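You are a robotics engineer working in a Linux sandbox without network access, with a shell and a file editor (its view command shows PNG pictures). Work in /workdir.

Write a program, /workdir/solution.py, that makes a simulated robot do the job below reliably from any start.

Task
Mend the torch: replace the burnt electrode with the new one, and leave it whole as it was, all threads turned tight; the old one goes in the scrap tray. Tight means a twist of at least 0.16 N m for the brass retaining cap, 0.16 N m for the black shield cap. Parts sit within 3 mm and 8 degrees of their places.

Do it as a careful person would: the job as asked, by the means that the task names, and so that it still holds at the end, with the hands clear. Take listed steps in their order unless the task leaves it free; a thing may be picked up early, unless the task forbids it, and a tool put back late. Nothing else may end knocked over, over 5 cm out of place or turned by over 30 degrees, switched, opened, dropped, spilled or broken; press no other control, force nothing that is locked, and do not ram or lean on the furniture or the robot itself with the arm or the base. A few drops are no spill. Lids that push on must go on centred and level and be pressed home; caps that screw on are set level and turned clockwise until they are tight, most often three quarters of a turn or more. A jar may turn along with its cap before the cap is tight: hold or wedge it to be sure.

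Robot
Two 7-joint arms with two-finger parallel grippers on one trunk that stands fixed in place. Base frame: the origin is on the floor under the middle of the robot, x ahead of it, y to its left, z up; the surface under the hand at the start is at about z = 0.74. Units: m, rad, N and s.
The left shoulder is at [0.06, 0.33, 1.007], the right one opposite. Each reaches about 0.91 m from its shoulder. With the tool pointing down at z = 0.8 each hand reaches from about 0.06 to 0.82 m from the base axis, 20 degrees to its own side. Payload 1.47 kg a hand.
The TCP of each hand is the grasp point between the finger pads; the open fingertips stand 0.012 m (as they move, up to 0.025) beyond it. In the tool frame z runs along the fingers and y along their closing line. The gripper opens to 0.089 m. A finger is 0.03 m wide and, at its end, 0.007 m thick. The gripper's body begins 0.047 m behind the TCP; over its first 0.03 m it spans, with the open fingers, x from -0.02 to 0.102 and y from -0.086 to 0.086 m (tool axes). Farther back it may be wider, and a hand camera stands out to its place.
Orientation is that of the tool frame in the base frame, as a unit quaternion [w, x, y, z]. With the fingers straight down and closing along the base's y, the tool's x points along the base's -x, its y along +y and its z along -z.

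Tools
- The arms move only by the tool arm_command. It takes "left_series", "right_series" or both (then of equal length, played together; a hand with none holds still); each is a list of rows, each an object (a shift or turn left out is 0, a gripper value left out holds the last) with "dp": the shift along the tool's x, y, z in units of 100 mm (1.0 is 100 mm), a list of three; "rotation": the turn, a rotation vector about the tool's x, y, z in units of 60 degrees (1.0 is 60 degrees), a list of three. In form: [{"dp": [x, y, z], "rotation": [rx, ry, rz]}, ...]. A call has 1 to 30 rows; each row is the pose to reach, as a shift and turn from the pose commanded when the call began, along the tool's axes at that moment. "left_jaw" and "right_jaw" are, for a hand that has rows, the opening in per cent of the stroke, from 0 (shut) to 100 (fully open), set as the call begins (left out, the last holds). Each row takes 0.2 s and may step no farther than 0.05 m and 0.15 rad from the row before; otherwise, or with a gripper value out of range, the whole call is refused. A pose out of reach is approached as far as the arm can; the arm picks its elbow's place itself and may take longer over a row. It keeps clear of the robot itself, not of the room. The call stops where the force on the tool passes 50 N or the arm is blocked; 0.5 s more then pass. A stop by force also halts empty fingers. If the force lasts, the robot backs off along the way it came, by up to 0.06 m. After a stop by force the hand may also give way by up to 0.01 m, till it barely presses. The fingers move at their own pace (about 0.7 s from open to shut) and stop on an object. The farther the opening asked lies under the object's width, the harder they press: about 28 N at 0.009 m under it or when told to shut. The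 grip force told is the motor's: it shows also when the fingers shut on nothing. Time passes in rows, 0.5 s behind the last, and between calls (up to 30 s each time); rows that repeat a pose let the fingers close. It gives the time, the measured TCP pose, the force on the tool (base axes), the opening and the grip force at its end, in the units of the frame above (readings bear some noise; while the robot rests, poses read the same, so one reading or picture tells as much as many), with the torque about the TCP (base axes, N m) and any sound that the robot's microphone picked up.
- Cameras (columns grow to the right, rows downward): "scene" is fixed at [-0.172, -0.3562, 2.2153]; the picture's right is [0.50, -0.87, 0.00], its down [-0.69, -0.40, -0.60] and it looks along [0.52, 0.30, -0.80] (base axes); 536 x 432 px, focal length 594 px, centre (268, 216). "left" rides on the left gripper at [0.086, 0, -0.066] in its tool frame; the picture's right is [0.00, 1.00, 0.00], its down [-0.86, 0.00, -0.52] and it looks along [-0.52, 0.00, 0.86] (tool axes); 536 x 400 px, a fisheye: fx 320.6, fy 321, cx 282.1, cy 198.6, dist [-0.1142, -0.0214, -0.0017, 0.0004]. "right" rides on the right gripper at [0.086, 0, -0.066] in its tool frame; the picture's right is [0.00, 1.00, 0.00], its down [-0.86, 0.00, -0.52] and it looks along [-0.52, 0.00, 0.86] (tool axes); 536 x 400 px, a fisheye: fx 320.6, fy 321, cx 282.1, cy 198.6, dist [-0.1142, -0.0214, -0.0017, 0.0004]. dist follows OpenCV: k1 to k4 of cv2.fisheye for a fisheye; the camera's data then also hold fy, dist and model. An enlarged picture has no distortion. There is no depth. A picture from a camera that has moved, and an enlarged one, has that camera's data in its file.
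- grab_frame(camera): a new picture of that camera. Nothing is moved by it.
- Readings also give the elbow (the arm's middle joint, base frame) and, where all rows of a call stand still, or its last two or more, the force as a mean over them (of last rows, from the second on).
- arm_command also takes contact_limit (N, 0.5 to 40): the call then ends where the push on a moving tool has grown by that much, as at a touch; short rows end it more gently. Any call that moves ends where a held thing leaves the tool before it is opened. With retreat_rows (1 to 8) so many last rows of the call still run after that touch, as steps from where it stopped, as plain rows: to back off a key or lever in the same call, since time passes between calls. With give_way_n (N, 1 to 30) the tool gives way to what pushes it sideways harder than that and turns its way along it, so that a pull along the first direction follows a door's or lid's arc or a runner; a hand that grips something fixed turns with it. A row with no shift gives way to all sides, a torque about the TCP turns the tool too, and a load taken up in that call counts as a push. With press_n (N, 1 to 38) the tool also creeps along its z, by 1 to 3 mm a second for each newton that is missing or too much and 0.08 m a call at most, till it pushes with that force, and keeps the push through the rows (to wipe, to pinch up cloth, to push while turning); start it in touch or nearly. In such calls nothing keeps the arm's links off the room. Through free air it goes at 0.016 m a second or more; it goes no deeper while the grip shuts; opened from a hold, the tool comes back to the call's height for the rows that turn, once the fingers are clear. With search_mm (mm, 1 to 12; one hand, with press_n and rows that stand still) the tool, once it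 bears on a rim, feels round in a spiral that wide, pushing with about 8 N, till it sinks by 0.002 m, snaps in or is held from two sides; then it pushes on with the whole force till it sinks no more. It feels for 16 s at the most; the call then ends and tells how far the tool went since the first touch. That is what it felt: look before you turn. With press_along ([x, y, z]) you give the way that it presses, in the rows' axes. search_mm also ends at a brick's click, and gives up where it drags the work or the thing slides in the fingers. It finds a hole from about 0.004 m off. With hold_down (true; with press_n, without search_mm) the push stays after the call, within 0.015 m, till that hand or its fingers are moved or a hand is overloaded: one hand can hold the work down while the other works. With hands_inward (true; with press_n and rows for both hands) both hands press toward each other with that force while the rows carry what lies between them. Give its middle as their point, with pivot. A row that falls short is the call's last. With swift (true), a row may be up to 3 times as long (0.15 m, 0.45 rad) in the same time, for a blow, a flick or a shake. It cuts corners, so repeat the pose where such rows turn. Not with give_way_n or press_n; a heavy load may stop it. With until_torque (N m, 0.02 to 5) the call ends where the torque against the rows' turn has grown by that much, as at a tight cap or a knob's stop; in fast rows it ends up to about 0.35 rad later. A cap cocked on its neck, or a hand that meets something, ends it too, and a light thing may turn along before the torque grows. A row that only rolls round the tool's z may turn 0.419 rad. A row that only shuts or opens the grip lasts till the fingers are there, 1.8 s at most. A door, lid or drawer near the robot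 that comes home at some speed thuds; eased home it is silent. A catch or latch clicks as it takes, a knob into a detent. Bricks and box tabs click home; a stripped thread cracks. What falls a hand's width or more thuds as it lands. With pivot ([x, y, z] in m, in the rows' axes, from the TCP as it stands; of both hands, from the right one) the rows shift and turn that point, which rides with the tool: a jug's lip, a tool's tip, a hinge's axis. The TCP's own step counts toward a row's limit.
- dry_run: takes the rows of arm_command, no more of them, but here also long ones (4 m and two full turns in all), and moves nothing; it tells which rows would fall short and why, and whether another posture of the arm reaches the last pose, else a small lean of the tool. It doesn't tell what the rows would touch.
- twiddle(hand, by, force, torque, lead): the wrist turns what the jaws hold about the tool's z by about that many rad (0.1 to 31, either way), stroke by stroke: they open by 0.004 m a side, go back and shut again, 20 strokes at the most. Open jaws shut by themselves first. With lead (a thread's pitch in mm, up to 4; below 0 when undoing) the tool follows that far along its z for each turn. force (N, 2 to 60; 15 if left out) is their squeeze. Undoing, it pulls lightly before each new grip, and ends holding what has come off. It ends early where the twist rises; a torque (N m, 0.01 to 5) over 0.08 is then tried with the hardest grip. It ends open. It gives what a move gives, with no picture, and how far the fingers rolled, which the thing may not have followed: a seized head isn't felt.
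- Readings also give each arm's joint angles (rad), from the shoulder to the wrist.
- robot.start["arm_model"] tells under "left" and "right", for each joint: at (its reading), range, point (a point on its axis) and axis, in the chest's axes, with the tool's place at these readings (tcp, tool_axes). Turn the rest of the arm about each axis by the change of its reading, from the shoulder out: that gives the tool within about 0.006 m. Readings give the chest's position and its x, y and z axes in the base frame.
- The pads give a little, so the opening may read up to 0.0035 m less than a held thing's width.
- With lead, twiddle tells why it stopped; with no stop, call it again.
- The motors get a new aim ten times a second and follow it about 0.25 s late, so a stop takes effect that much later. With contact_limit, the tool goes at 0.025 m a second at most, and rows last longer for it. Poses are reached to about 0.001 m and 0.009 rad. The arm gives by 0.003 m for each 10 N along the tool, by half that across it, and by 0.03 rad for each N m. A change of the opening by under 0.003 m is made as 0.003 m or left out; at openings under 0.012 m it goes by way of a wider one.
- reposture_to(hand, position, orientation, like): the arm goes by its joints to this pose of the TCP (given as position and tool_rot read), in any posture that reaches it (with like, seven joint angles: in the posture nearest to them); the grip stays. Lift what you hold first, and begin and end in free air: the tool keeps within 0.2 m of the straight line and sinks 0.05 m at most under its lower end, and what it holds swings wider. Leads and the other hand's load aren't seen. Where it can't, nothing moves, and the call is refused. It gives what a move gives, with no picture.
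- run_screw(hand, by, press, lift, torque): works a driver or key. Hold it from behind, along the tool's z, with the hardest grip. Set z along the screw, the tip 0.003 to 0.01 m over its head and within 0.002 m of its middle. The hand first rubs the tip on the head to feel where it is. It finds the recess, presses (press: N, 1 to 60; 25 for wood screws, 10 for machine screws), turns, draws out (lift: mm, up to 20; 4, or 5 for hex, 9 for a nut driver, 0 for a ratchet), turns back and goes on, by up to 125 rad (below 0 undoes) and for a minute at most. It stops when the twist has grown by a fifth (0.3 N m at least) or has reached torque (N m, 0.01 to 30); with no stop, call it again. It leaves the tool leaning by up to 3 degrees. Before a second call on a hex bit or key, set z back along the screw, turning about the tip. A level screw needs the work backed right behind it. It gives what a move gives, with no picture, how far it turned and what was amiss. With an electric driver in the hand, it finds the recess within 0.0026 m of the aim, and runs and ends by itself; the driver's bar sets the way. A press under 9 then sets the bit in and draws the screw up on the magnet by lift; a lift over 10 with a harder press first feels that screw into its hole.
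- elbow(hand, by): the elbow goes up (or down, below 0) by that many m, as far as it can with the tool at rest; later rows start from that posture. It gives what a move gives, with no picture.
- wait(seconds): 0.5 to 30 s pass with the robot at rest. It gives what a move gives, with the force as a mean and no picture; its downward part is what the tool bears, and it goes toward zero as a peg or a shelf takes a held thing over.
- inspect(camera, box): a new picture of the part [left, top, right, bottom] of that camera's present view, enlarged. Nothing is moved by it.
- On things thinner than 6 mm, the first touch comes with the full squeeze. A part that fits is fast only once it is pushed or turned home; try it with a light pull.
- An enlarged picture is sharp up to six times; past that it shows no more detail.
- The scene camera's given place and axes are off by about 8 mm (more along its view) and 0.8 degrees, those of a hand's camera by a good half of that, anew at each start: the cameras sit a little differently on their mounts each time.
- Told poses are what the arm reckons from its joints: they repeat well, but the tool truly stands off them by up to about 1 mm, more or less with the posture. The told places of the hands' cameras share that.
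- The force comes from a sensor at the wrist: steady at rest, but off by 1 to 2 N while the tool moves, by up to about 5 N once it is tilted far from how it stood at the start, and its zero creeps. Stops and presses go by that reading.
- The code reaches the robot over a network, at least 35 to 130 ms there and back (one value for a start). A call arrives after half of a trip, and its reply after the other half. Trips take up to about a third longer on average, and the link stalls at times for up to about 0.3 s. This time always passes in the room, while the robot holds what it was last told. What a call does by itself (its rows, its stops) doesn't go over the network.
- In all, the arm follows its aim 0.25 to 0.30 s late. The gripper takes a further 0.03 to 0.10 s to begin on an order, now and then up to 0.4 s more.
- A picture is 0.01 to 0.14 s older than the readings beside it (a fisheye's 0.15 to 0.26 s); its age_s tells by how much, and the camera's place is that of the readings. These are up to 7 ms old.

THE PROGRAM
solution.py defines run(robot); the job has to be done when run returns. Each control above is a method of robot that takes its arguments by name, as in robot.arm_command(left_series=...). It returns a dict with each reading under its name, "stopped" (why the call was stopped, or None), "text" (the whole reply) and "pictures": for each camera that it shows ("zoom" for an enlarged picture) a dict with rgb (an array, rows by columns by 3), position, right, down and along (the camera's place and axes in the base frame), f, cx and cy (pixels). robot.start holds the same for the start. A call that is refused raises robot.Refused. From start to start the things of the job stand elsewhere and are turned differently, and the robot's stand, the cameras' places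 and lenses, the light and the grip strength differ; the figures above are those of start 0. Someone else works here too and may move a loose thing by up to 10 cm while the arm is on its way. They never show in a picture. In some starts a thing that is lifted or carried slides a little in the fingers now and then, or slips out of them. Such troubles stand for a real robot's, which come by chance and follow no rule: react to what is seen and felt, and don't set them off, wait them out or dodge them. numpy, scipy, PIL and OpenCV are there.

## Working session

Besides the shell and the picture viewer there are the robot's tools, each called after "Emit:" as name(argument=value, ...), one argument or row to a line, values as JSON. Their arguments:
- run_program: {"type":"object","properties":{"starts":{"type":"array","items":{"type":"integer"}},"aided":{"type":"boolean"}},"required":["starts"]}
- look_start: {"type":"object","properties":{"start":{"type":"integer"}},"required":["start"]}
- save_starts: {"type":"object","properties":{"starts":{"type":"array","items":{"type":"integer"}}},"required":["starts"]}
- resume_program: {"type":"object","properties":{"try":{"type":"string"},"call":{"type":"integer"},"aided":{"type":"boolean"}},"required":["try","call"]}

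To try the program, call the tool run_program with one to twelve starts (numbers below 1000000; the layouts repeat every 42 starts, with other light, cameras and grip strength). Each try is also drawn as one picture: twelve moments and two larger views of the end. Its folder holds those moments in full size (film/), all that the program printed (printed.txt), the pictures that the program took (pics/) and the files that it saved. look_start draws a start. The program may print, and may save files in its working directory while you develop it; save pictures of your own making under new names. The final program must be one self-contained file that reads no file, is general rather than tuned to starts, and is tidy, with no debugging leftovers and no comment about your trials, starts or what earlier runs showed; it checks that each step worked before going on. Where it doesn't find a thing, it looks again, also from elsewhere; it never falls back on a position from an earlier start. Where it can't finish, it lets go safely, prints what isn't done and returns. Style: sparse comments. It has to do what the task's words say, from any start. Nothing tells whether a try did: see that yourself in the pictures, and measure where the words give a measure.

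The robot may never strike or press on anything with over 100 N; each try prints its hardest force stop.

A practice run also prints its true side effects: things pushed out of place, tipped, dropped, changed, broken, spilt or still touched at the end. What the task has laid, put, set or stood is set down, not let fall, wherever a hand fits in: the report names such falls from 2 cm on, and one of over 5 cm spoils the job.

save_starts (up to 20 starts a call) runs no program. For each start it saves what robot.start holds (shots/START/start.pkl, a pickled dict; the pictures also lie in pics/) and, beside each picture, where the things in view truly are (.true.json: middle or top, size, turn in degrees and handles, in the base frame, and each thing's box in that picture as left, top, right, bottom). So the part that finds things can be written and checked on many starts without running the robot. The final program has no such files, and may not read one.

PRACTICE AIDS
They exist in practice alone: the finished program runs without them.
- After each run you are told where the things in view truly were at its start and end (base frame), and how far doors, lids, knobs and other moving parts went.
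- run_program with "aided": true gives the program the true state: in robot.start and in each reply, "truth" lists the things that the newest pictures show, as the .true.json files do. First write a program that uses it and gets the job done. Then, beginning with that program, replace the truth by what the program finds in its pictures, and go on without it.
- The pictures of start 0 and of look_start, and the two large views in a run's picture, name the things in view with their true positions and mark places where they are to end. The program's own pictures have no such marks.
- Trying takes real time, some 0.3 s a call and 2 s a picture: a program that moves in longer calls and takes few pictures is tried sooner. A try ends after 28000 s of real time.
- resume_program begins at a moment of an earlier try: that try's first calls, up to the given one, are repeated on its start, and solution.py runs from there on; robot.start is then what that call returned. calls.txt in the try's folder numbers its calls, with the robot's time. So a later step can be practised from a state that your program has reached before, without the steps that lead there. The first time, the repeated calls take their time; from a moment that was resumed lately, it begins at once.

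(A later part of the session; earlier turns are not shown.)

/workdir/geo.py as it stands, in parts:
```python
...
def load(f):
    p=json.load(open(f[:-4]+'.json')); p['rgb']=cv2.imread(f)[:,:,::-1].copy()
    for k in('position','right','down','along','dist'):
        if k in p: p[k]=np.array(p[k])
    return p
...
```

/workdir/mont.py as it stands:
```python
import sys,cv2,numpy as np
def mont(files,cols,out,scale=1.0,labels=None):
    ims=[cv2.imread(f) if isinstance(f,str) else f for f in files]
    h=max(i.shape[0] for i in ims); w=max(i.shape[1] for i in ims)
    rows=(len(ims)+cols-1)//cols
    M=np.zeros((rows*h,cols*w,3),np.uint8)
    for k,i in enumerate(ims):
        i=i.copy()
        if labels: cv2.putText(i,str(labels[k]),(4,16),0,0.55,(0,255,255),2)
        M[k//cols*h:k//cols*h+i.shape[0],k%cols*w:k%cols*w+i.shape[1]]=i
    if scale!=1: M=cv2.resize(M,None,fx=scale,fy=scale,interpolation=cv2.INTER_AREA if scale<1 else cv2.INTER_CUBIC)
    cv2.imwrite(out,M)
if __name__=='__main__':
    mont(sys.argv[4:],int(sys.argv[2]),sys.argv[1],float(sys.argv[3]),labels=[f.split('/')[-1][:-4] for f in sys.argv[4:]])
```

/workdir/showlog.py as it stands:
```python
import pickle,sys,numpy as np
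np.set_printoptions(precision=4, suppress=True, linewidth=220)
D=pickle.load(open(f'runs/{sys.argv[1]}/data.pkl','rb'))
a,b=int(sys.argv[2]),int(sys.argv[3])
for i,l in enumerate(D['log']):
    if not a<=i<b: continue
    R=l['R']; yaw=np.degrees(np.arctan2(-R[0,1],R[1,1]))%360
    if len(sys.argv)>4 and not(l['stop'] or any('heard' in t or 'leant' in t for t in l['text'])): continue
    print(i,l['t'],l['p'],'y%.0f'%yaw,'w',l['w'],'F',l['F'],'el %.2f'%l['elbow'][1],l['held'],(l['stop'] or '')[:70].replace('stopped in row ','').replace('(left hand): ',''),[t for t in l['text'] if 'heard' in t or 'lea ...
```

Emit:
run_program(
  starts=[100,101,102,104,105,106,107,108,109,116],
  aided=true,
)

```text
start 100: the program ran to its end; ended at 407 s after 292 calls; force stops 0; side effects: none; picture: runs/022_start100/film.png
truly, at the start (base frame, m): new electrode middle [0.717, 0.25, 0.758], turned 50.0 degrees; torch shield middle [0.7, 0.16, 0.85], turned -90.0 degrees; black shield cap middle [0.7, 0.16, 0.82], turned -90.0 degrees; plasma scrap top [0.61, 0.01, 0.744], turned -116.0 degrees
truly, at the end (base frame, m): copper nozzle middle [0.7, 0.16, 0.837], turned -90.0 degrees; torch shield middle [0.7, 0.16, 0.85], turned -90.0 degrees; brass retaining cap middle [0.7, 0.16, 0.819], turned 168.0 degrees; black shield cap middle [0.7, 0.16, 0.82], turned 165.0 degrees; burnt electrode middle [0.611, 0.01, 0.762], turned -90.0 degrees; plasma scrap top [0.61, 0.01, 0.744], turned -116.0 degrees; scrap tray middle [0.61, 0.01, 0.752], turned -116.0 degrees; leaflet middle [0.921, 0.234, 0.873], turned -86.0 degrees; drive roll middle [0.74, -0.088, 0.747], turned -90.0 degrees; drive roll middle [0.66, -0.088, 0.747], turned -90.0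 degrees; black roll knob middle [0.835, -0.09, 0.749], turned -90.0 degrees; white wire guide middle [0.715, -0.17, 0.755], turned -90.0 degrees; blue wire guide middle [0.655, -0.174, 0.755], turned -90.0 degrees; brass wire guide middle [0.775, -0.173, 0.755], turned -90.0 degrees; black roll knob middle [0.835, -0.16, 0.749], turned -90.0 degrees
new rests 0.0056 [-0.2 -0.4 -0.7]
nozzle rests 0.0068 [ 0.1  0.2 -0.6]
brass rests 0.0088 [-0.4  0.3 -0.8]
brass 3 yaw 154 [-0.19  0.07 -0.22] stopped in row 13 (left hand): the torque grew by the amount
brass torques [0.3]
shield rests 0.0004 [0.4 0.4 0.7]
cap rests 0.0071 [-0.2  1.2 -0.6]
cap 3 yaw 152 [-0.02 -0.02 -0.18] stopped in row 13 (left hand): the torque grew by the amount
cap torques [0.22 0.23 0.25 0.26 0.29]
reposes 3 elbow max 0.325

start 101: the program ran to its end; ended at 399 s after 286 calls; force stops 0; side effects: none; picture: runs/022_start101/film.png
truly, at the start (base frame, m): new electrode middle [0.697, 0.182, 0.758], turned 82.0 degrees; torch shield middle [0.6, 0.16, 0.85], turned -90.0 degrees; black shield cap middle [0.6, 0.16, 0.82], turned -90.0 degrees; plasma scrap top [0.589, 0.01, 0.744], turned -87.0 degrees; blue wire guide middle [0.555, -0.174, 0.755], turned -90.0 degrees; drive roll middle [0.56, -0.088, 0.747], turned -90.0 degrees; scrap tray middle [0.589, 0.01, 0.752], turned -87.0 degrees; white wire guide middle [0.615, -0.17, 0.755], turned -90.0 degrees
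truly, at the end (base frame, m): copper nozzle middle [0.6, 0.16, 0.837], turned -90.0 degrees; torch shield middle [0.6, 0.16, 0.85], turned -90.0 degrees; brass retaining cap middle [0.6, 0.16, 0.819], turned 166.0 degrees; black shield cap middle [0.6, 0.16, 0.82], turned 167.0 degrees; burnt electrode middle [0.588, 0.011, 0.762], turned -90.0 degrees; plasma scrap top [0.589, 0.01, 0.744], turned -87.0 degrees; scrap tray middle [0.589, 0.01, 0.752], turned -87.0 degrees; drive roll middle [0.64, -0.088, 0.747], turned -90.0 degrees; drive roll middle [0.56, -0.088, 0.747], turned -90.0 degrees; leaflet middle [0.898, 0.22, 0.873], turned -88.0 degrees; black roll knob middle [0.735, -0.09, 0.749], turned -90.0 degrees; white wire guide middle [0.615, -0.17, 0.755], turned -90.0 degrees; blue wire guide middle [0.555, -0.174, 0.755], turned -90.0 degrees; brass wire guide middle [0.675, -0.172, 0.755], turned -90.0 degrees; black roll knob middle [0.735, -0.16, 0.749], turned -90.0 degrees; pressure arm middle [0.568, -0.582, 0.752], turned -90.0 degrees
new rests -0.0001 [0.1 0.5 0.3]
nozzle rests 0.0003 [0.  0.3 0.4]
brass rests 0.0048 [0.  0.4 0.5]
brass 3 yaw 153 [ 0.04 -0.08 -0.24] stopped in row 13 (left hand): the torque grew by the amount
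brass torques [0.3]
shield rests 0.0001 [0.2 0.1 0.8]
cap rests 0.0048 [0.  0.2 0.6]
cap 3 yaw 153 [-0.1  -0.03 -0.2 ] stopped in row 13 (left hand): the torque grew by the amount
cap torques [0.25 0.27 0.29]
reposes 1 elbow max 0.335

start 102: the program ran to its end; ended at 418 s after 292 calls; force stops 0; side effects: none; picture: runs/022_start102/film.png
truly, at the start (base frame, m): new electrode middle [0.664, 0.149, 0.758], turned 70.0 degrees; torch shield middle [0.65, 0.26, 0.85], turned -90.0 degrees; black shield cap middle [0.65, 0.26, 0.82], turned -90.0 degrees; plasma scrap top [0.583, 0.109, 0.744], turned 87.0 degrees; blue wire guide middle [0.605, -0.074, 0.755], turned -90.0 degrees; drive roll middle [0.61, 0.012, 0.747], turned -90.0 degrees; white wire guide middle [0.665, -0.07, 0.755], turned -90.0 degrees; scrap tray middle [0.583, 0.109, 0.752], turned 87.0 degrees; drive roll middle [0.69, 0.012, 0.747], turned -90.0 degrees; brass wire guide middle [0.725, -0.073, 0.755], turned -90.0 degrees; black roll knob middle [0.785, -0.06, 0.749], turned -90.0 degrees; black roll knob middle [0.785, 0.01, 0.749], turned -90.0 degrees
truly, at the end (base frame, m): copper nozzle middle [0.65, 0.26, 0.837], turned -89.0 degrees; torch shield middle [0.65, 0.26, 0.85], turned -95.0 degrees; brass retaining cap middle [0.65, 0.26, 0.819], turned 164.0 degrees; black shield cap middle [0.65, 0.26, 0.82], turned 165.0 degrees; burnt electrode middle [0.583, 0.109, 0.762], turned -90.0 degrees; plasma scrap top [0.583, 0.109, 0.744], turned 87.0 degrees; scrap tray middle [0.583, 0.109, 0.752], turned 87.0 degrees; leaflet middle [0.935, 0.288, 0.873], turned -80.0 degrees; drive roll middle [0.61, 0.012, 0.747], turned -90.0 degrees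; drive roll middle [0.69, 0.012, 0.747], turned -90.0 degrees; black roll knob middle [0.785, 0.01, 0.749], turned -90.0 degrees; pressure arm middle [0.618, -0.482, 0.752], turned -90.0 degrees; white wire guide middle [0.665, -0.07, 0.755], turned -90.0 degrees; brass wire guide middle [0.725, -0.073, 0.755], turned -90.0 degrees; black roll knob middle [0.785, -0.06, 0.749], turned -90.0 degrees; pressure arm middle [0.713, -0.482, 0.752], turned -90.0 degrees
new rests -0.0001 [0.6 0.4 0.3]
MOVED nozzle table_ 0.057245087125446896
nozzle rests -0.0001 [ 0.5 -0.1 -0.1]
brass rests 0.0049 [ 0.3 -0.5  0.1]
brass 3 yaw 153 [-0.08  0.07 -0.24] stopped in row 13 (left hand): the torque grew by the amount
brass torques [0.26 0.28]
SLID shield over 76 [-0.0004  0.      0.0022] 0 0.0328
shield rests 0.0025 [0.3 0.1 0.1]
SLID shield in 77 [-0.0004  0.0005  0.002 ] 0 0.0328
cap rests 0.0051 [-0.1  0.2  0.5]
cap 3 yaw 150 [ 0.01  0.02 -0.21] stopped in row 13 (left hand): the torque grew by the amount
cap torques [0.23 0.26 0.28]
reposes 1 elbow max 0.369

start 104: the program ran to its end; ended at 401 s after 293 calls; force stops 0; side effects: none; picture: runs/022_start104/film.png
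truly, at the start (base frame, m): new electrode middle [0.697, 0.198, 0.758], turned -77.0 degrees; torch shield middle [0.55, 0.16, 0.85], turned -90.0 degrees; black shield cap middle [0.55, 0.16, 0.82], turned -90.0 degrees; plasma scrap top [0.524, 0.024, 0.744], turned 158.0 degrees; blue wire guide middle [0.505, -0.174, 0.755], turned -90.0 degrees; drive roll middle [0.51, -0.088, 0.747], turned -90.0 degrees; white wire guide middle [0.565, -0.17, 0.755], turned -90.0 degrees; drive roll middle [0.59, -0.088, 0.747], turned -90.0 degrees; scrap tray middle [0.524, 0.024, 0.752], turned 158.0 degrees; brass wire guide middle [0.625, -0.173, 0.755], turned -90.0 degrees; black roll knob middle [0.685, -0.09, 0.749], turned -90.0 degrees; black roll knob middle [0.685, -0.16, 0.749], turned -90.0 degrees
truly, at the end (base frame, m): copper nozzle middle [0.55, 0.16, 0.837], turned -90.0 degrees; torch shield middle [0.55, 0.16, 0.85], turned -91.0 degrees; brass retaining cap middle [0.55, 0.16, 0.819], turned 167.0 degrees; black shield cap middle [0.55, 0.16, 0.82], turned 169.0 degrees; burnt electrode middle [0.524, 0.024, 0.762], turned -90.0 degrees; plasma scrap top [0.524, 0.024, 0.744], turned 158.0 degrees; scrap tray middle [0.524, 0.024, 0.752], turned 158.0 degrees; drive roll middle [0.51, -0.088, 0.747], turned -90.0 degrees; drive roll middle [0.59, -0.088, 0.747], turned -90.0 degrees; pressure arm middle [0.518, -0.582, 0.752], turned -90.0 degrees; black roll knob middle [0.685, -0.09, 0.749], turned -90.0 degrees; leaflet middle [0.885, 0.146, 0.873], turned -86.0 degrees; pressure arm middle [0.613, -0.582, 0.752], turned -90.0 degrees; white wire guide middle [0.565, -0.17, 0.755], turned -90.0 degrees; blue wire guide middle [0.505,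 -0.174, 0.755], turned -90.0 degrees; brass wire guide middle [0.625, -0.173, 0.755], turned -90.0 degrees
new rests 0.0004 [-0.1 -0.1  0.6]
nozzle rests -0.0003 [-0.2  0.2  2.8]
brass rests 0.0051 [-0.1  0.1  0.1]
brass 3 yaw 155 [-0.03  0.05 -0.22] stopped in row 13 (left hand): the torque grew by the amount
brass torques [0.26 0.28]
shield rests 0.0003 [-0.1  0.   0.4]
MOVED cap wide 0.056035702904487596
cap rests 0.0054 [-0.6 -0.2  0.6]
cap 3 yaw 155 [-0.02 -0.06 -0.17] stopped in row 13 (left hand): the torque grew by the amount
cap torques [0.2  0.22 0.24 0.26 0.28]
reposes 2 elbow max 0.3309

start 105: the program ran to its end; ended at 429 s after 313 calls; force stops 0; side effects: none; picture: runs/022_start105/film.png
truly, at the start (base frame, m): new electrode middle [0.711, -0.044, 0.758], turned -112.0 degrees; torch shield middle [0.55, 0.16, 0.85], turned -90.0 degrees; black shield cap middle [0.55, 0.16, 0.82], turned -90.0 degrees; plasma scrap top [0.545, 0.003, 0.744], turned -106.0 degrees; blue wire guide middle [0.505, -0.174, 0.755], turned -90.0 degrees; drive roll middle [0.51, -0.088, 0.747], turned -90.0 degrees; white wire guide middle [0.565, -0.17, 0.755], turned -90.0 degrees; scrap tray middle [0.545, 0.003, 0.752], turned -106.0 degrees; drive roll middle [0.59, -0.088, 0.747], turned -90.0 degrees; brass wire guide middle [0.625, -0.173, 0.755], turned -90.0 degrees
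truly, at the end (base frame, m): copper nozzle middle [0.55, 0.16, 0.837], turned -89.0 degrees; torch shield middle [0.55, 0.16, 0.85], turned -90.0 degrees; brass retaining cap middle [0.55, 0.16, 0.819], turned 165.0 degrees; black shield cap middle [0.55, 0.16, 0.82], turned 163.0 degrees; burnt electrode middle [0.545, 0.003, 0.762], turned -90.0 degrees; plasma scrap top [0.545, 0.003, 0.744], turned -106.0 degrees; scrap tray middle [0.545, 0.003, 0.752], turned -106.0 degrees; drive roll middle [0.51, -0.088, 0.747], turned -90.0 degrees; drive roll middle [0.59, -0.088, 0.747], turned -90.0 degrees; leaflet middle [0.864, 0.203, 0.873], turned -82.0 degrees; black roll knob middle [0.685, -0.09, 0.749], turned -90.0 degrees; white wire guide middle [0.565, -0.17, 0.755], turned -90.0 degrees; blue wire guide middle [0.505, -0.174, 0.755], turned -90.0 degrees; brass wire guide middle [0.625, -0.173, 0.755], turned -90.0 degrees; black roll knob middle [0.685, -0.16, 0.749], turned -90.0 degrees; pressure arm middle [0.518, -0.582, 0.752], turned -90.0 degrees
lean 20
SLID new held 48 [-0.0074  0.0008 -0.0007] 0 0.0122
SLID new held 49 [-0.0078  0.0002 -0.0007] 0 0.0122
SLID new held 51 [-0.0081  0.0002 -0.0012] 0 0.0122
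SLID new down 52 [-0.0077  0.     -0.0007] 0 0.0122
new rests 0.0004 [ 0.1 -0.3  0.6]
nozzle rests -0.0001 [-0.5 -0.9  0.4]
brass rests 0.0052 [-0.1 -0.2  0.1]
brass 3 yaw 153 [ 0.08 -0.03 -0.29] stopped in row 13 (left hand): the torque grew by the amount
brass torques [0.26 0.29]
shield rests 0.0007 [ 0.3 -0.7  0.4]
cap rests 0.0042 [ 0.3 -0.7  0.3]
cap 3 yaw 155 [ 0.06  0.01 -0.21] stopped in row 13 (left hand): the torque grew by the amount
cap torques [0.19 0.2  0.23 0.24 0.27 0.29]
reposes 3 elbow max 0.33

start 106: the program ran to its end; ended at 443 s after 310 calls; force stops 0; side effects: none; picture: runs/022_start106/film.png
truly, at the start (base frame, m): new electrode middle [0.804, 0.213, 0.758], turned -144.0 degrees; torch shield middle [0.65, 0.26, 0.85], turned -90.0 degrees; black shield cap middle [0.65, 0.26, 0.82], turned -90.0 degrees; plasma scrap top [0.627, 0.115, 0.744], turned 50.0 degrees; blue wire guide middle [0.605, -0.074, 0.755], turned -90.0 degrees; drive roll middle [0.61, 0.012, 0.747], turned -90.0 degrees; white wire guide middle [0.665, -0.07, 0.755], turned -90.0 degrees
truly, at the end (base frame, m): copper nozzle middle [0.65, 0.26, 0.837], turned -90.0 degrees; torch shield middle [0.65, 0.26, 0.85], turned -90.0 degrees; brass retaining cap middle [0.65, 0.26, 0.819], turned 165.0 degrees; black shield cap middle [0.65, 0.26, 0.82], turned 166.0 degrees; burnt electrode middle [0.627, 0.115, 0.762], turned -90.0 degrees; plasma scrap top [0.627, 0.115, 0.744], turned 50.0 degrees; scrap tray middle [0.627, 0.115, 0.752], turned 50.0 degrees; drive roll middle [0.61, 0.012, 0.747], turned -90.0 degrees; drive roll middle [0.69, 0.012, 0.747], turned -90.0 degrees; leaflet middle [0.959, 0.256, 0.873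], turned -80.0 degrees; black roll knob middle [0.785, 0.01, 0.749], turned -90.0 degrees; brass wire guide middle [0.725, -0.073, 0.755], turned -90.0 degrees; black roll knob middle [0.785, -0.06, 0.749], turned -90.0 degrees; pressure arm middle [0.618, -0.482, 0.752], turned -90.0 degrees
lean 20
SLID new held 48 [-0.0069 -0.0003 -0.0013] 0 0.0119
SLID new held 49 [-0.0072 -0.0003 -0.0009] 0 0.0119
SLID new held 51 [-0.007  -0.0001 -0.0012] 0 0.0119
SLID new down 52 [-0.0071 -0.0002 -0.0013] 0 0.0119
new rests 0.0001 [-0.6  0.1  0.5]
nozzle rests -0.0005 [0.5 0.6 2.3]
brass rests 0.0044 [ 0.  -0.3  0.2]
brass 3 yaw 154 [-0.09 -0.05 -0.17] stopped in row 13 (left hand): the torque grew by the amount
brass torques [0.26 0.3 ]
shield rests 0.0002 [-0.8  0.3  3. ]
cap rests 0.0055 [0.1 0.4 0.2]
cap 3 yaw 153 [-0.05 -0.1  -0.12] stopped in row 13 (left hand): the torque grew by the amount
cap torques [0.2  0.22 0.26 0.26 0.28]
reposes 1 elbow max 0.375

start 107: the program ran to its end; ended at 345 s after 259 calls; force stops 0; side effects: none; picture: runs/022_start107/film.png
truly, at the start (base frame, m): new electrode middle [0.775, 0.26, 0.758], turned 69.0 degrees; torch shield middle [0.7, 0.21, 0.85], turned -90.0 degrees; black shield cap middle [0.7, 0.21, 0.82], turned -90.0 degrees; plasma scrap top [0.692, 0.064, 0.744], turned -106.0 degrees; blue wire guide middle [0.655, -0.124, 0.755], turned -90.0 degrees; drive roll middle [0.66, -0.038, 0.747], turned -90.0 degrees
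truly, at the end (base frame, m): copper nozzle middle [0.7, 0.21, 0.837], turned -90.0 degrees; torch shield middle [0.615, 0.243, 0.755], turned -91.0 degrees; brass retaining cap middle [0.7, 0.21, 0.819], turned 167.0 degrees; black shield cap middle [0.59, 0.32, 0.767], turned 165.0 degrees; burnt electrode middle [0.692, 0.064, 0.762], turned -90.0 degrees; plasma scrap top [0.692, 0.064, 0.744], turned -106.0 degrees; scrap tray middle [0.692, 0.064, 0.752], turned -106.0 degrees; drive roll middle [0.66, -0.038, 0.747], turned -90.0 degrees; drive roll middle [0.74, -0.038, 0.747], turned -90.0 degrees; leaflet middle [0.922, 0.306, 0.873], turned -85.0 degrees; blue wire guide middle [0.655, -0.124, 0.755], turned -90.0 degrees; white wire guide middle [0.715, -0.12, 0.755], turned -90.0 degrees; black roll knob middle [0.835, -0.04, 0.749], turned -90.0 degrees; pressure arm middle [0.668, -0.532, 0.752], turned -90.0 degrees; brass wire guide middle [0.775, -0.123, 0.755], turned -90.0 degrees; black roll knob middle [0.835, -0.11, 0.749], turned -90.0 degrees
SLID cap held 16 [-0.0003  0.0003  0.0084] 0 0.0464
SLID cap down 17 [ 0.0001 -0.      0.008 ] 0 0.0464
lean 20
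SLID new held 48 [-0.0073 -0.0004 -0.0014] 0 0.0119
SLID new held 49 [-0.0082  0.0001 -0.0017] 0 0.0119
SLID new held 51 [-0.0084 -0.0006 -0.0009] 0 0.0119
SLID new down 52 [-0.0079  0.     -0.0008] 0 0.0119
new rests 0.0 [-0.1  0.3  2. ]
nozzle rests 0.0008 [-0.1  0.  -0.1]
brass rests 0.005 [ 0.1  0.2 -0.2]
brass 3 yaw 154 [-0.07  0.01 -0.21] stopped in row 13 (left hand): the torque grew by the amount
brass torques [0.3]
FAIL Lost('shield') 171
[('new electrode', [0.7, 0.21, 0.832], 0), ('torch shield', [0.615, 0.243, 0.755], 0), ('black shield cap', [0.59, 0.32, 0.767], 0), ('copper nozzle', [0.7, 0.21, 0.837], 0), ('brass retaining cap', [0.7, 0.21, 0.819], 0), ('burnt electrode', [0.692, 0.064, 0.762], 0)]
170 336.6 [0.5903 0.2447 0.8746] shield [] stopped in row 4 (left hand): the held thing left the tool; the commanded pose is now the measured one
reposes 1 elbow max 0.354

start 108: the program ran to its end; ended at 107 s after 67 calls; force stops 0; side effects: none; picture: runs/022_start108/film.png
truly, at the start (base frame, m): new electrode middle [0.801, 0.174, 0.758], turned 4.0 degrees; torch shield middle [0.7, 0.21, 0.85], turned -90.0 degrees; black shield cap middle [0.7, 0.21, 0.82], turned -90.0 degrees; plasma scrap top [0.657, 0.067, 0.744], turned 74.0 degrees; blue wire guide middle [0.655, -0.124, 0.755], turned -90.0 degrees; drive roll middle [0.66, -0.038, 0.747], turned -90.0 degrees; scrap tray middle [0.657, 0.067, 0.752], turned 74.0 degrees; white wire guide middle [0.715, -0.12, 0.755], turned -90.0 degrees; drive roll middle [0.74, -0.038, 0.747], turned -90.0 degrees; brass wire guide middle [0.775, -0.123, 0.755], turned -90.0 degrees
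truly, at the end (base frame, m): new electrode middle [0.801, 0.174, 0.758], turned 4.0 degrees; copper nozzle middle [0.7, 0.21, 0.837], turned -89.0 degrees; torch shield middle [0.7, 0.21, 0.85], turned -90.0 degrees; brass retaining cap middle [0.7, 0.21, 0.819], turned -90.0 degrees; black shield cap middle [0.59, 0.321, 0.767], turned 163.0 degrees; plasma scrap top [0.657, 0.067, 0.744], turned 74.0 degrees; scrap tray middle [0.657, 0.067, 0.752], turned 74.0 degrees; drive roll middle [0.74, -0.038, 0.747], turned -90.0 degrees; drive roll middle [0.66, -0.038, 0.747], turned -90.0 degrees; black roll knob middle [0.835, -0.04, 0.749], turned -90.0 degrees; leaflet middle [1.007, 0.18, 0.873], turned -99.0 degrees; white wire guide middle [0.715, -0.12, 0.755], turned -90.0 degrees; blue wire guide middle [0.655, -0.124, 0.755], turned -90.0 degrees; brass wire guide middle [0.775, -0.123, 0.755], turned -90.0 degrees; pressure arm middle [0.668, -0.532, 0.752], turned -90.0 degrees; black roll knob middle [0.835, -0.11, 0.749], turned -90.0 degrees
FAIL Lost('shield') 41
[('new electrode', [0.801, 0.174, 0.758], 0), ('torch shield', [0.7, 0.21, 0.85], 0), ('black shield cap', [0.59, 0.321, 0.767], 0), ('copper nozzle', [0.7, 0.21, 0.837], 0), ('brass retaining cap', [0.7, 0.21, 0.819], 0)]
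40 98.6 [0.6997 0.2096 0.9095] shield [] stopped in row 5 (left hand): the held thing left the tool; the commanded pose is now the measured one
reposes 1 elbow max 0.3559

start 109: the program ran to its end; ended at 422 s after 291 calls; force stops 0; side effects: none; picture: runs/022_start109/film.png
truly, at the start (base frame, m): new electrode middle [0.633, 0.11, 0.758], turned 92.0 degrees; torch shield middle [0.55, 0.16, 0.85], turned -90.0 degrees; black shield cap middle [0.55, 0.16, 0.82], turned -90.0 degrees; plasma scrap top [0.503, 0.02, 0.744], turned -90.0 degrees; drive roll middle [0.51, -0.088, 0.747], turned -90.0 degrees; blue wire guide middle [0.505, -0.174, 0.755], turned -90.0 degrees; scrap tray middle [0.503, 0.02, 0.752], turned -90.0 degrees; white wire guide middle [0.565, -0.17, 0.755], turned -90.0 degrees; drive roll middle [0.59, -0.088, 0.747], turned -90.0 degrees; brass wire guide middle [0.625, -0.173, 0.755], turned -90.0 degrees; black roll knob middle [0.685, -0.09, 0.749], turned -90.0 degrees; black roll knob middle [0.685, -0.16, 0.749], turned -90.0 degrees
truly, at the end (base frame, m): copper nozzle middle [0.55, 0.16, 0.837], turned -90.0 degrees; torch shield middle [0.55, 0.16, 0.85], turned -90.0 degrees; brass retaining cap middle [0.55, 0.16, 0.819], turned 168.0 degrees; black shield cap middle [0.55, 0.16, 0.82], turned 165.0 degrees; burnt electrode middle [0.503, 0.02, 0.762], turned -90.0 degrees; plasma scrap top [0.503, 0.02, 0.744], turned -90.0 degrees; scrap tray middle [0.503, 0.02, 0.752], turned -90.0 degrees; drive roll middle [0.51, -0.088, 0.747], turned -90.0 degrees; drive roll middle [0.59, -0.088, 0.747], turned -90.0 degrees; leaflet middle [0.862, 0.206, 0.873], turned -94.0 degrees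; black roll knob middle [0.685, -0.09, 0.749], turned -90.0 degrees; pressure arm middle [0.518, -0.582, 0.752], turned -90.0 degrees; white wire guide middle [0.565, -0.17, 0.755], turned -90.0 degrees; blue wire guide middle [0.505, -0.174, 0.755], turned -90.0 degrees; brass wire guide middle [0.625, -0.173, 0.755], turned -90.0 degrees; black roll knob middle [0.685, -0.16, 0.749], turned -90.0 degrees
new rests 0.0001 [-0.4  0.   0.3]
nozzle rests 0.0001 [-0.1  0.   0. ]
brass rests 0.0048 [0.3 0.1 0.4]
brass 3 yaw 154 [-0.01 -0.03 -0.22] stopped in row 13 (left hand): the torque grew by the amount
brass torques [0.28]
shield rests 0.0001 [0.4 0.  0.3]
cap rests 0.0052 [0.1 0.  0.4]
cap 3 yaw 159 [-0.03 -0.01 -0.12] stopped in row 12 (left hand): the torque grew by the amount
cap torques [0.15 0.17 0.18 0.23 0.26 0.27 0.28]
reposes 2 elbow max 0.328

start 116: the program ran to its end; ended at 239 s after 167 calls; force stops 0; side effects: none; picture: runs/022_start116/film.png
truly, at the start (base frame, m): new electrode middle [0.904, 0.157, 0.758], turned 51.0 degrees; torch shield middle [0.7, 0.26, 0.85], turned -90.0 degrees; black shield cap middle [0.7, 0.26, 0.82], turned -90.0 degrees; plasma scrap top [0.637, 0.139, 0.744], turned -94.0 degrees; blue wire guide middle [0.655, -0.074, 0.755], turned -90.0 degrees; drive roll middle [0.66, 0.012, 0.747], turned -90.0 degrees
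truly, at the end (base frame, m): new electrode middle [0.516, 0.332, 0.758], turned 61.0 degrees; copper nozzle middle [0.514, 0.259, 0.763], turned -88.0 degrees; torch shield middle [0.589, 0.294, 0.755], turned -89.0 degrees; brass retaining cap middle [0.669, 0.384, 0.755], turned 163.0 degrees; black shield cap middle [0.589, 0.369, 0.767], turned 162.0 degrees; burnt electrode middle [0.636, 0.139, 0.762], turned -90.0 degrees; plasma scrap top [0.637, 0.139, 0.744], turned -94.0 degrees; scrap tray middle [0.637, 0.139, 0.752], turned -94.0 degrees; drive roll middle [0.66, 0.012, 0.747], turned -90.0 degrees; drive roll middle [0.74, 0.012, 0.747], turned -90.0 degrees; pressure arm middle [0.668, -0.482, 0.752], turned -90.0 degrees; blue wire guide middle [0.655, -0.074, 0.755], turned -90.0 degrees
lean 50
SLID new held 48 [-0.0162  0.0029 -0.0078] 1 0.0116
SLID new held 49 [-0.0156  0.0031 -0.0071] 1 0.0116
SLID new held 51 [-0.0142  0.0028 -0.0076] 1 0.0116
SLID new down 52 [-0.0143  0.0024 -0.0081] 1 0.0116
FAIL Trouble('a place is out of reach') 108
[('new electrode', [0.516, 0.332, 0.758], 0), ('torch shield', [0.589, 0.294, 0.755], 0), ('black shield cap', [0.589, 0.369, 0.767], 0), ('copper nozzle', [0.514, 0.259, 0.763], 0), ('brass retaining cap', [0.669, 0.384, 0.755], 0), ('burnt electrode', [0.636, 0.139, 0.762], 0)]
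reposes 1 elbow max 0.378
```

```bash
cd /workdir && python3 showlog.py 022_start107 165 172; echo; python3 showlog.py 022_start108 36 42; echo; python3 showlog.py 022_start116 98 109; python3 - <<'E'
import pickle,numpy as np
from mont import mont
np.set_printoptions(precision=4, suppress=True, linewidth=220)
L=lambda r: pickle.load(open(f'runs/{r}/data.pkl','rb'))
D=L('022_start100'); ims=[];lab=[]
for i,p in enumerate(D['pics']):
    if p['tag'] in('over','in'):
        l=D['log'][p['n']-1]; n={'new':'new electrode','nozzle':'copper nozzle','brass':'brass retaining cap','shield':'torch shield','cap':'black shield cap'}[p['held']]
        print(i,p['tag'],p['held'],p['p'],l['aim'],p['truth'].get(n,{}).get('centre'),l['F'],l['T'],(l['stop'] or '')[:150])
def add(r,idx):
    D=L(r)
    for i in idx: p=D['pics'][i]; ims.append(p['pic']['rgb'][:,:,::-1]); lab.append(f"{r[-3:]} {i} {p['tag']}")
add('022_start107',[13,14,16,17]); add('022_start102',[75,76]); add('022_start116',[46,47,48,52]); add('022_start108',[-4,-3]); add('022_start100',[49,50,51,52])
mont(ims,6,'v/a.png',0.6,lab)
E
```

```text
165 329.1 [0.6999 0.2102 0.9098] y90 w 0.0484 F [ 0.3 -0.2 -0.2] el 0.30 None  
166 330.7 [0.5901 0.2448 0.9097] y90 w 0.0531 F [ 0.5 -0.2  0.2] el 0.32 None  
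167 332.4 [0.5913 0.2445 0.8158] y90 w 0.0531 F [0.6 0.  0. ] el 0.32 None  
168 333.9 [0.5905 0.2442 0.7673] y90 w 0.0531 F [ 0.3 -0.1 -0.1] el 0.32 None  
169 335.2 [0.5905 0.2443 0.7673] y90 w 0.0328 F [ 0.4 -0.1  0.1] el 0.32 None  
170 336.6 [0.5903 0.2447 0.8746] y90 w 0.0 F [ 0.1  0.4 -0.7] el 0.32 shield 4 the held thing left the tool; the comman 
171 338.3 [0.5898 0.2454 0.9698] y90 w 0.0 F [ 0.5 -0.1  0.1] el 0.32 shield  

36 92.1 [0.5899 0.3197 0.91  ] y90 w 0.0621 F [0.  0.  0.1] el 0.34 None  
37 93.9 [0.7001 0.2101 0.9099] y90 w 0.0493 F [ 0.1  0.  -0.3] el 0.32 None  
38 95.3 [0.6999 0.2099 0.8607] y90 w 0.0493 F [0.  0.2 0.1] el 0.32 None  
39 97.2 [0.6998 0.2097 0.8608] y90 w 0.0328 F [-0.1 -0.2  0.1] el 0.32 None  
40 98.6 [0.6997 0.2096 0.9095] y90 w 0.0 F [ 0.3 -0.1  0. ] el 0.32 shield 5 the held thing left the tool; the comman 
41 100.1 [0.6996 0.2094 0.9701] y90 w 0.0 F [ 0.1 -0.1  0.1] el 0.31 shield  

98 215.2 [0.904  0.1567 0.7794] y168 w 0.0316 F [-1.6 -0.4 -0.3] el 0.26 None  
99 216.4 [0.9039 0.1568 0.7789] y168 w 0.0116 F [-1.7 -0.5 -0.1] el 0.26 None  
100 218.6 [0.904  0.1572 0.9099] y168 w 0.0116 F [-1.4 -0.6 -0.7] el 0.26 new  
101 221.8 [0.5149 0.3349 0.9105] y180 w 0.0116 F [-1.4 -0.6 -0.5] el 0.33 new  
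102 223.8 [0.5155 0.3352 0.7946] y180 w 0.0116 F [-1.5 -0.8 -0.3] el 0.35 new  
103 225.7 [0.5154 0.3354 0.7772] y180 w 0.0116 F [-2.  -0.5  0.9] el 0.35 new 6 the force on the tool changed by as much 
104 227.1 [0.5154 0.3354 0.7772] y180 w 0.0261 F [-1.7 -0.7  0.2] el 0.35 None  
105 228.4 [0.5153 0.3353 0.8206] y180 w 0.0261 F [-1.7 -0.8  0. ] el 0.35 None  
106 230.0 [0.5143 0.335  0.9098] y180 w 0.0261 F [-1.6 -0.6 -0.4] el 0.33 None  
107 231.3 [0.5144 0.335  0.9096] y180 w 0.0261 F [-1.6 -0.5 -0.4] el 0.33 None  
108 233.0 [0.5147 0.335  0.9701] y180 w 0.0261 F [-1.5 -0.7  0. ] el 0.33 None  
50 over new [0.7001 0.1603 0.9102] [0.7  0.16 0.91] [0.701, 0.16, 0.89] [ 0.1  0.4 -0.4] [-0.06  0.01  0.  ] 
51 in new [0.6998 0.1604 0.8586] [0.7    0.16   0.8586] [0.7, 0.16, 0.838] [-0.2 -0.4 -0.7] [0.05 0.05 0.  ] stopped in row 15 (left hand): the force on the tool changed by as much as was asked; the commanded pose now lies on the row's line, as far along as t
58 over nozzle [0.7001 0.1598 0.9101] [0.7  0.16 0.91] [0.701, 0.16, 0.888] [ 0.3  0.  -0.8] [ 0.01  0.04 -0.01] 
59 in nozzle [0.6998 0.1598 0.8648] [0.7    0.16   0.8648] [0.701, 0.16, 0.843] [ 0.1  0.2 -0.6] [-0.02  0.    0.  ] stopped in row 13 (left hand): the force on the tool changed by as much as was asked; the commanded pose now lies on the row's line, as far along as t
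66 over brass [0.7002 0.1601 0.9096] [0.7  0.16 0.91] [0.701, 0.16, 0.894] [ 0.   0.2 -0.6] [-0.03  0.    0.  ] 
67 in brass [0.6999 0.1597 0.8428] [0.7    0.16   0.8428] [0.7, 0.16, 0.827] [-0.4  0.3 -0.8] [-0.07 -0.02  0.  ] stopped in row 19 (left hand): the force on the tool changed by as much as was asked; the commanded pose now lies on the row's line, as far along as t
74 over shield [0.7005 0.1602 0.9101] [0.7  0.16 0.91] [0.701, 0.161, 0.899] [-0.2  0.6 -0.8] [-0.1  -0.04  0.  ] 
75 in shield [0.7002 0.16   0.8614] [0.7    0.16   0.8614] [0.701, 0.161, 0.85] [0.4 0.4 0.7] [-0.06  0.02  0.01] stopped in row 13 (left hand): the force on the tool changed by as much as was asked; the commanded pose now lies on the row's line, as far along as t
82 over cap [0.6998 0.1595 0.9098] [0.7  0.16 0.91] [0.7, 0.159, 0.904] [-0.2  0.1 -0.7] [-0.02 -0.04  0.  ] 
83 in cap [0.6996 0.1601 0.8331] [0.7    0.16   0.8331] [0.7, 0.16, 0.827] [-0.2  1.2 -0.6] [-0.1   0.07  0.  ] stopped in row 22 (left hand): the force on the tool changed by as much as was asked; the commanded pose now lies on the row's line, as far along as t
```

View /workdir/v/a.png

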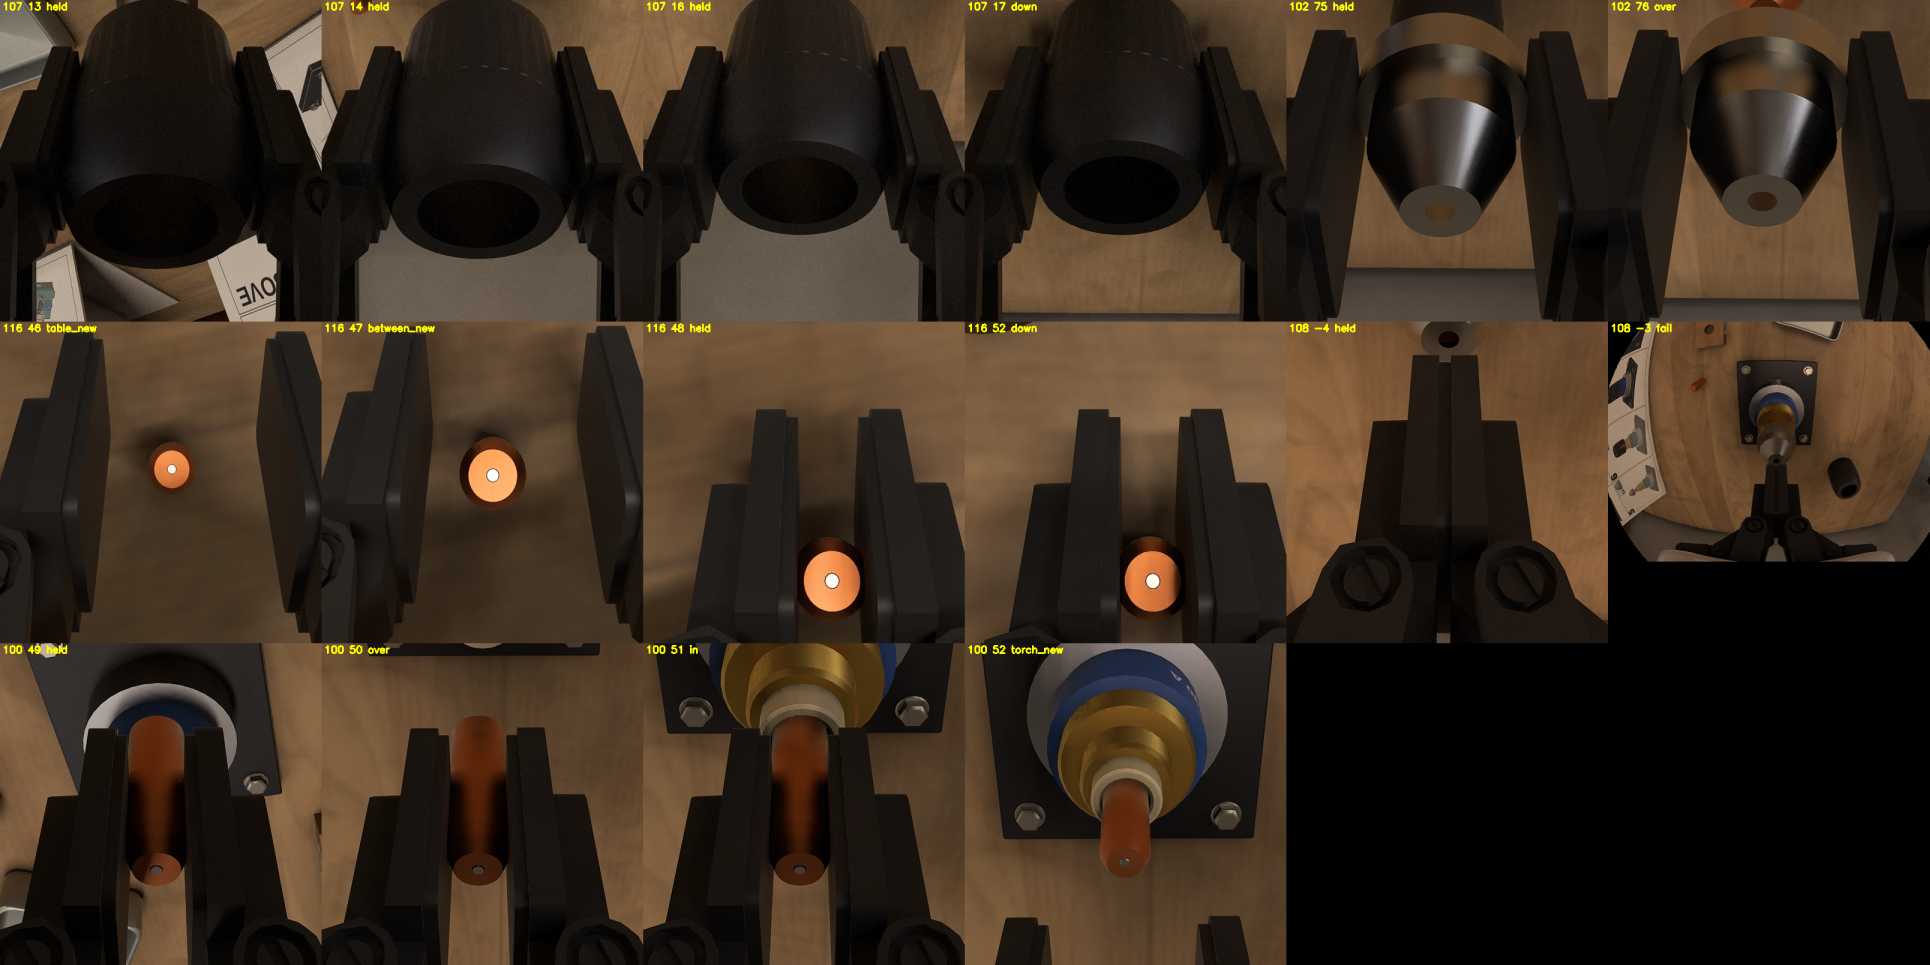

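```bash
cd /workdir && ls runs/008_start1/pics/*.png runs/010_start1/pics/*.png runs/011_start1/pics/*.png | tr '\n' ' '; python3 mont.py v/a.png 7 0.52 runs/008_start1/pics/*zoom.png runs/010_start1/pics/*zoom.png runs/011_start1/pics/*zoom.png
```

```text
runs/008_start1/pics/029_zoom.png runs/008_start1/pics/031_left.png runs/008_start1/pics/032_zoom.png runs/008_start1/pics/037_zoom.png runs/008_start1/pics/039_left.png runs/008_start1/pics/040_zoom.png runs/008_start1/pics/047_left.png runs/008_start1/pics/049_left.png runs/008_start1/pics/050_zoom.png runs/008_start1/pics/051_zoom.png runs/010_start1/pics/055_left.png runs/010_start1/pics/057_zoom.png runs/010_start1/pics/064_left.png runs/010_start1/pics/065_zoom.png runs/010_start1/pics/066_zoom.png runs/010_start1/pics/071_zoom.png runs/010_start1/pics/078_left.png runs/010_start1/pics/079_zoom.png runs/010_start1/pics/080_zoom.png runs/011_start1/pics/082_zoom.png runs/011_start1/pics/090_zoom.png runs/011_start1/pics/099_left.png runs/011_start1/pics/101_zoom.png runs/011_start1/pics/103_zoom.png runs/011_start1/pics/109_zoom.png runs/011_start1/pics/110_left.png runs/011_start1/pics/114_left.png 
```

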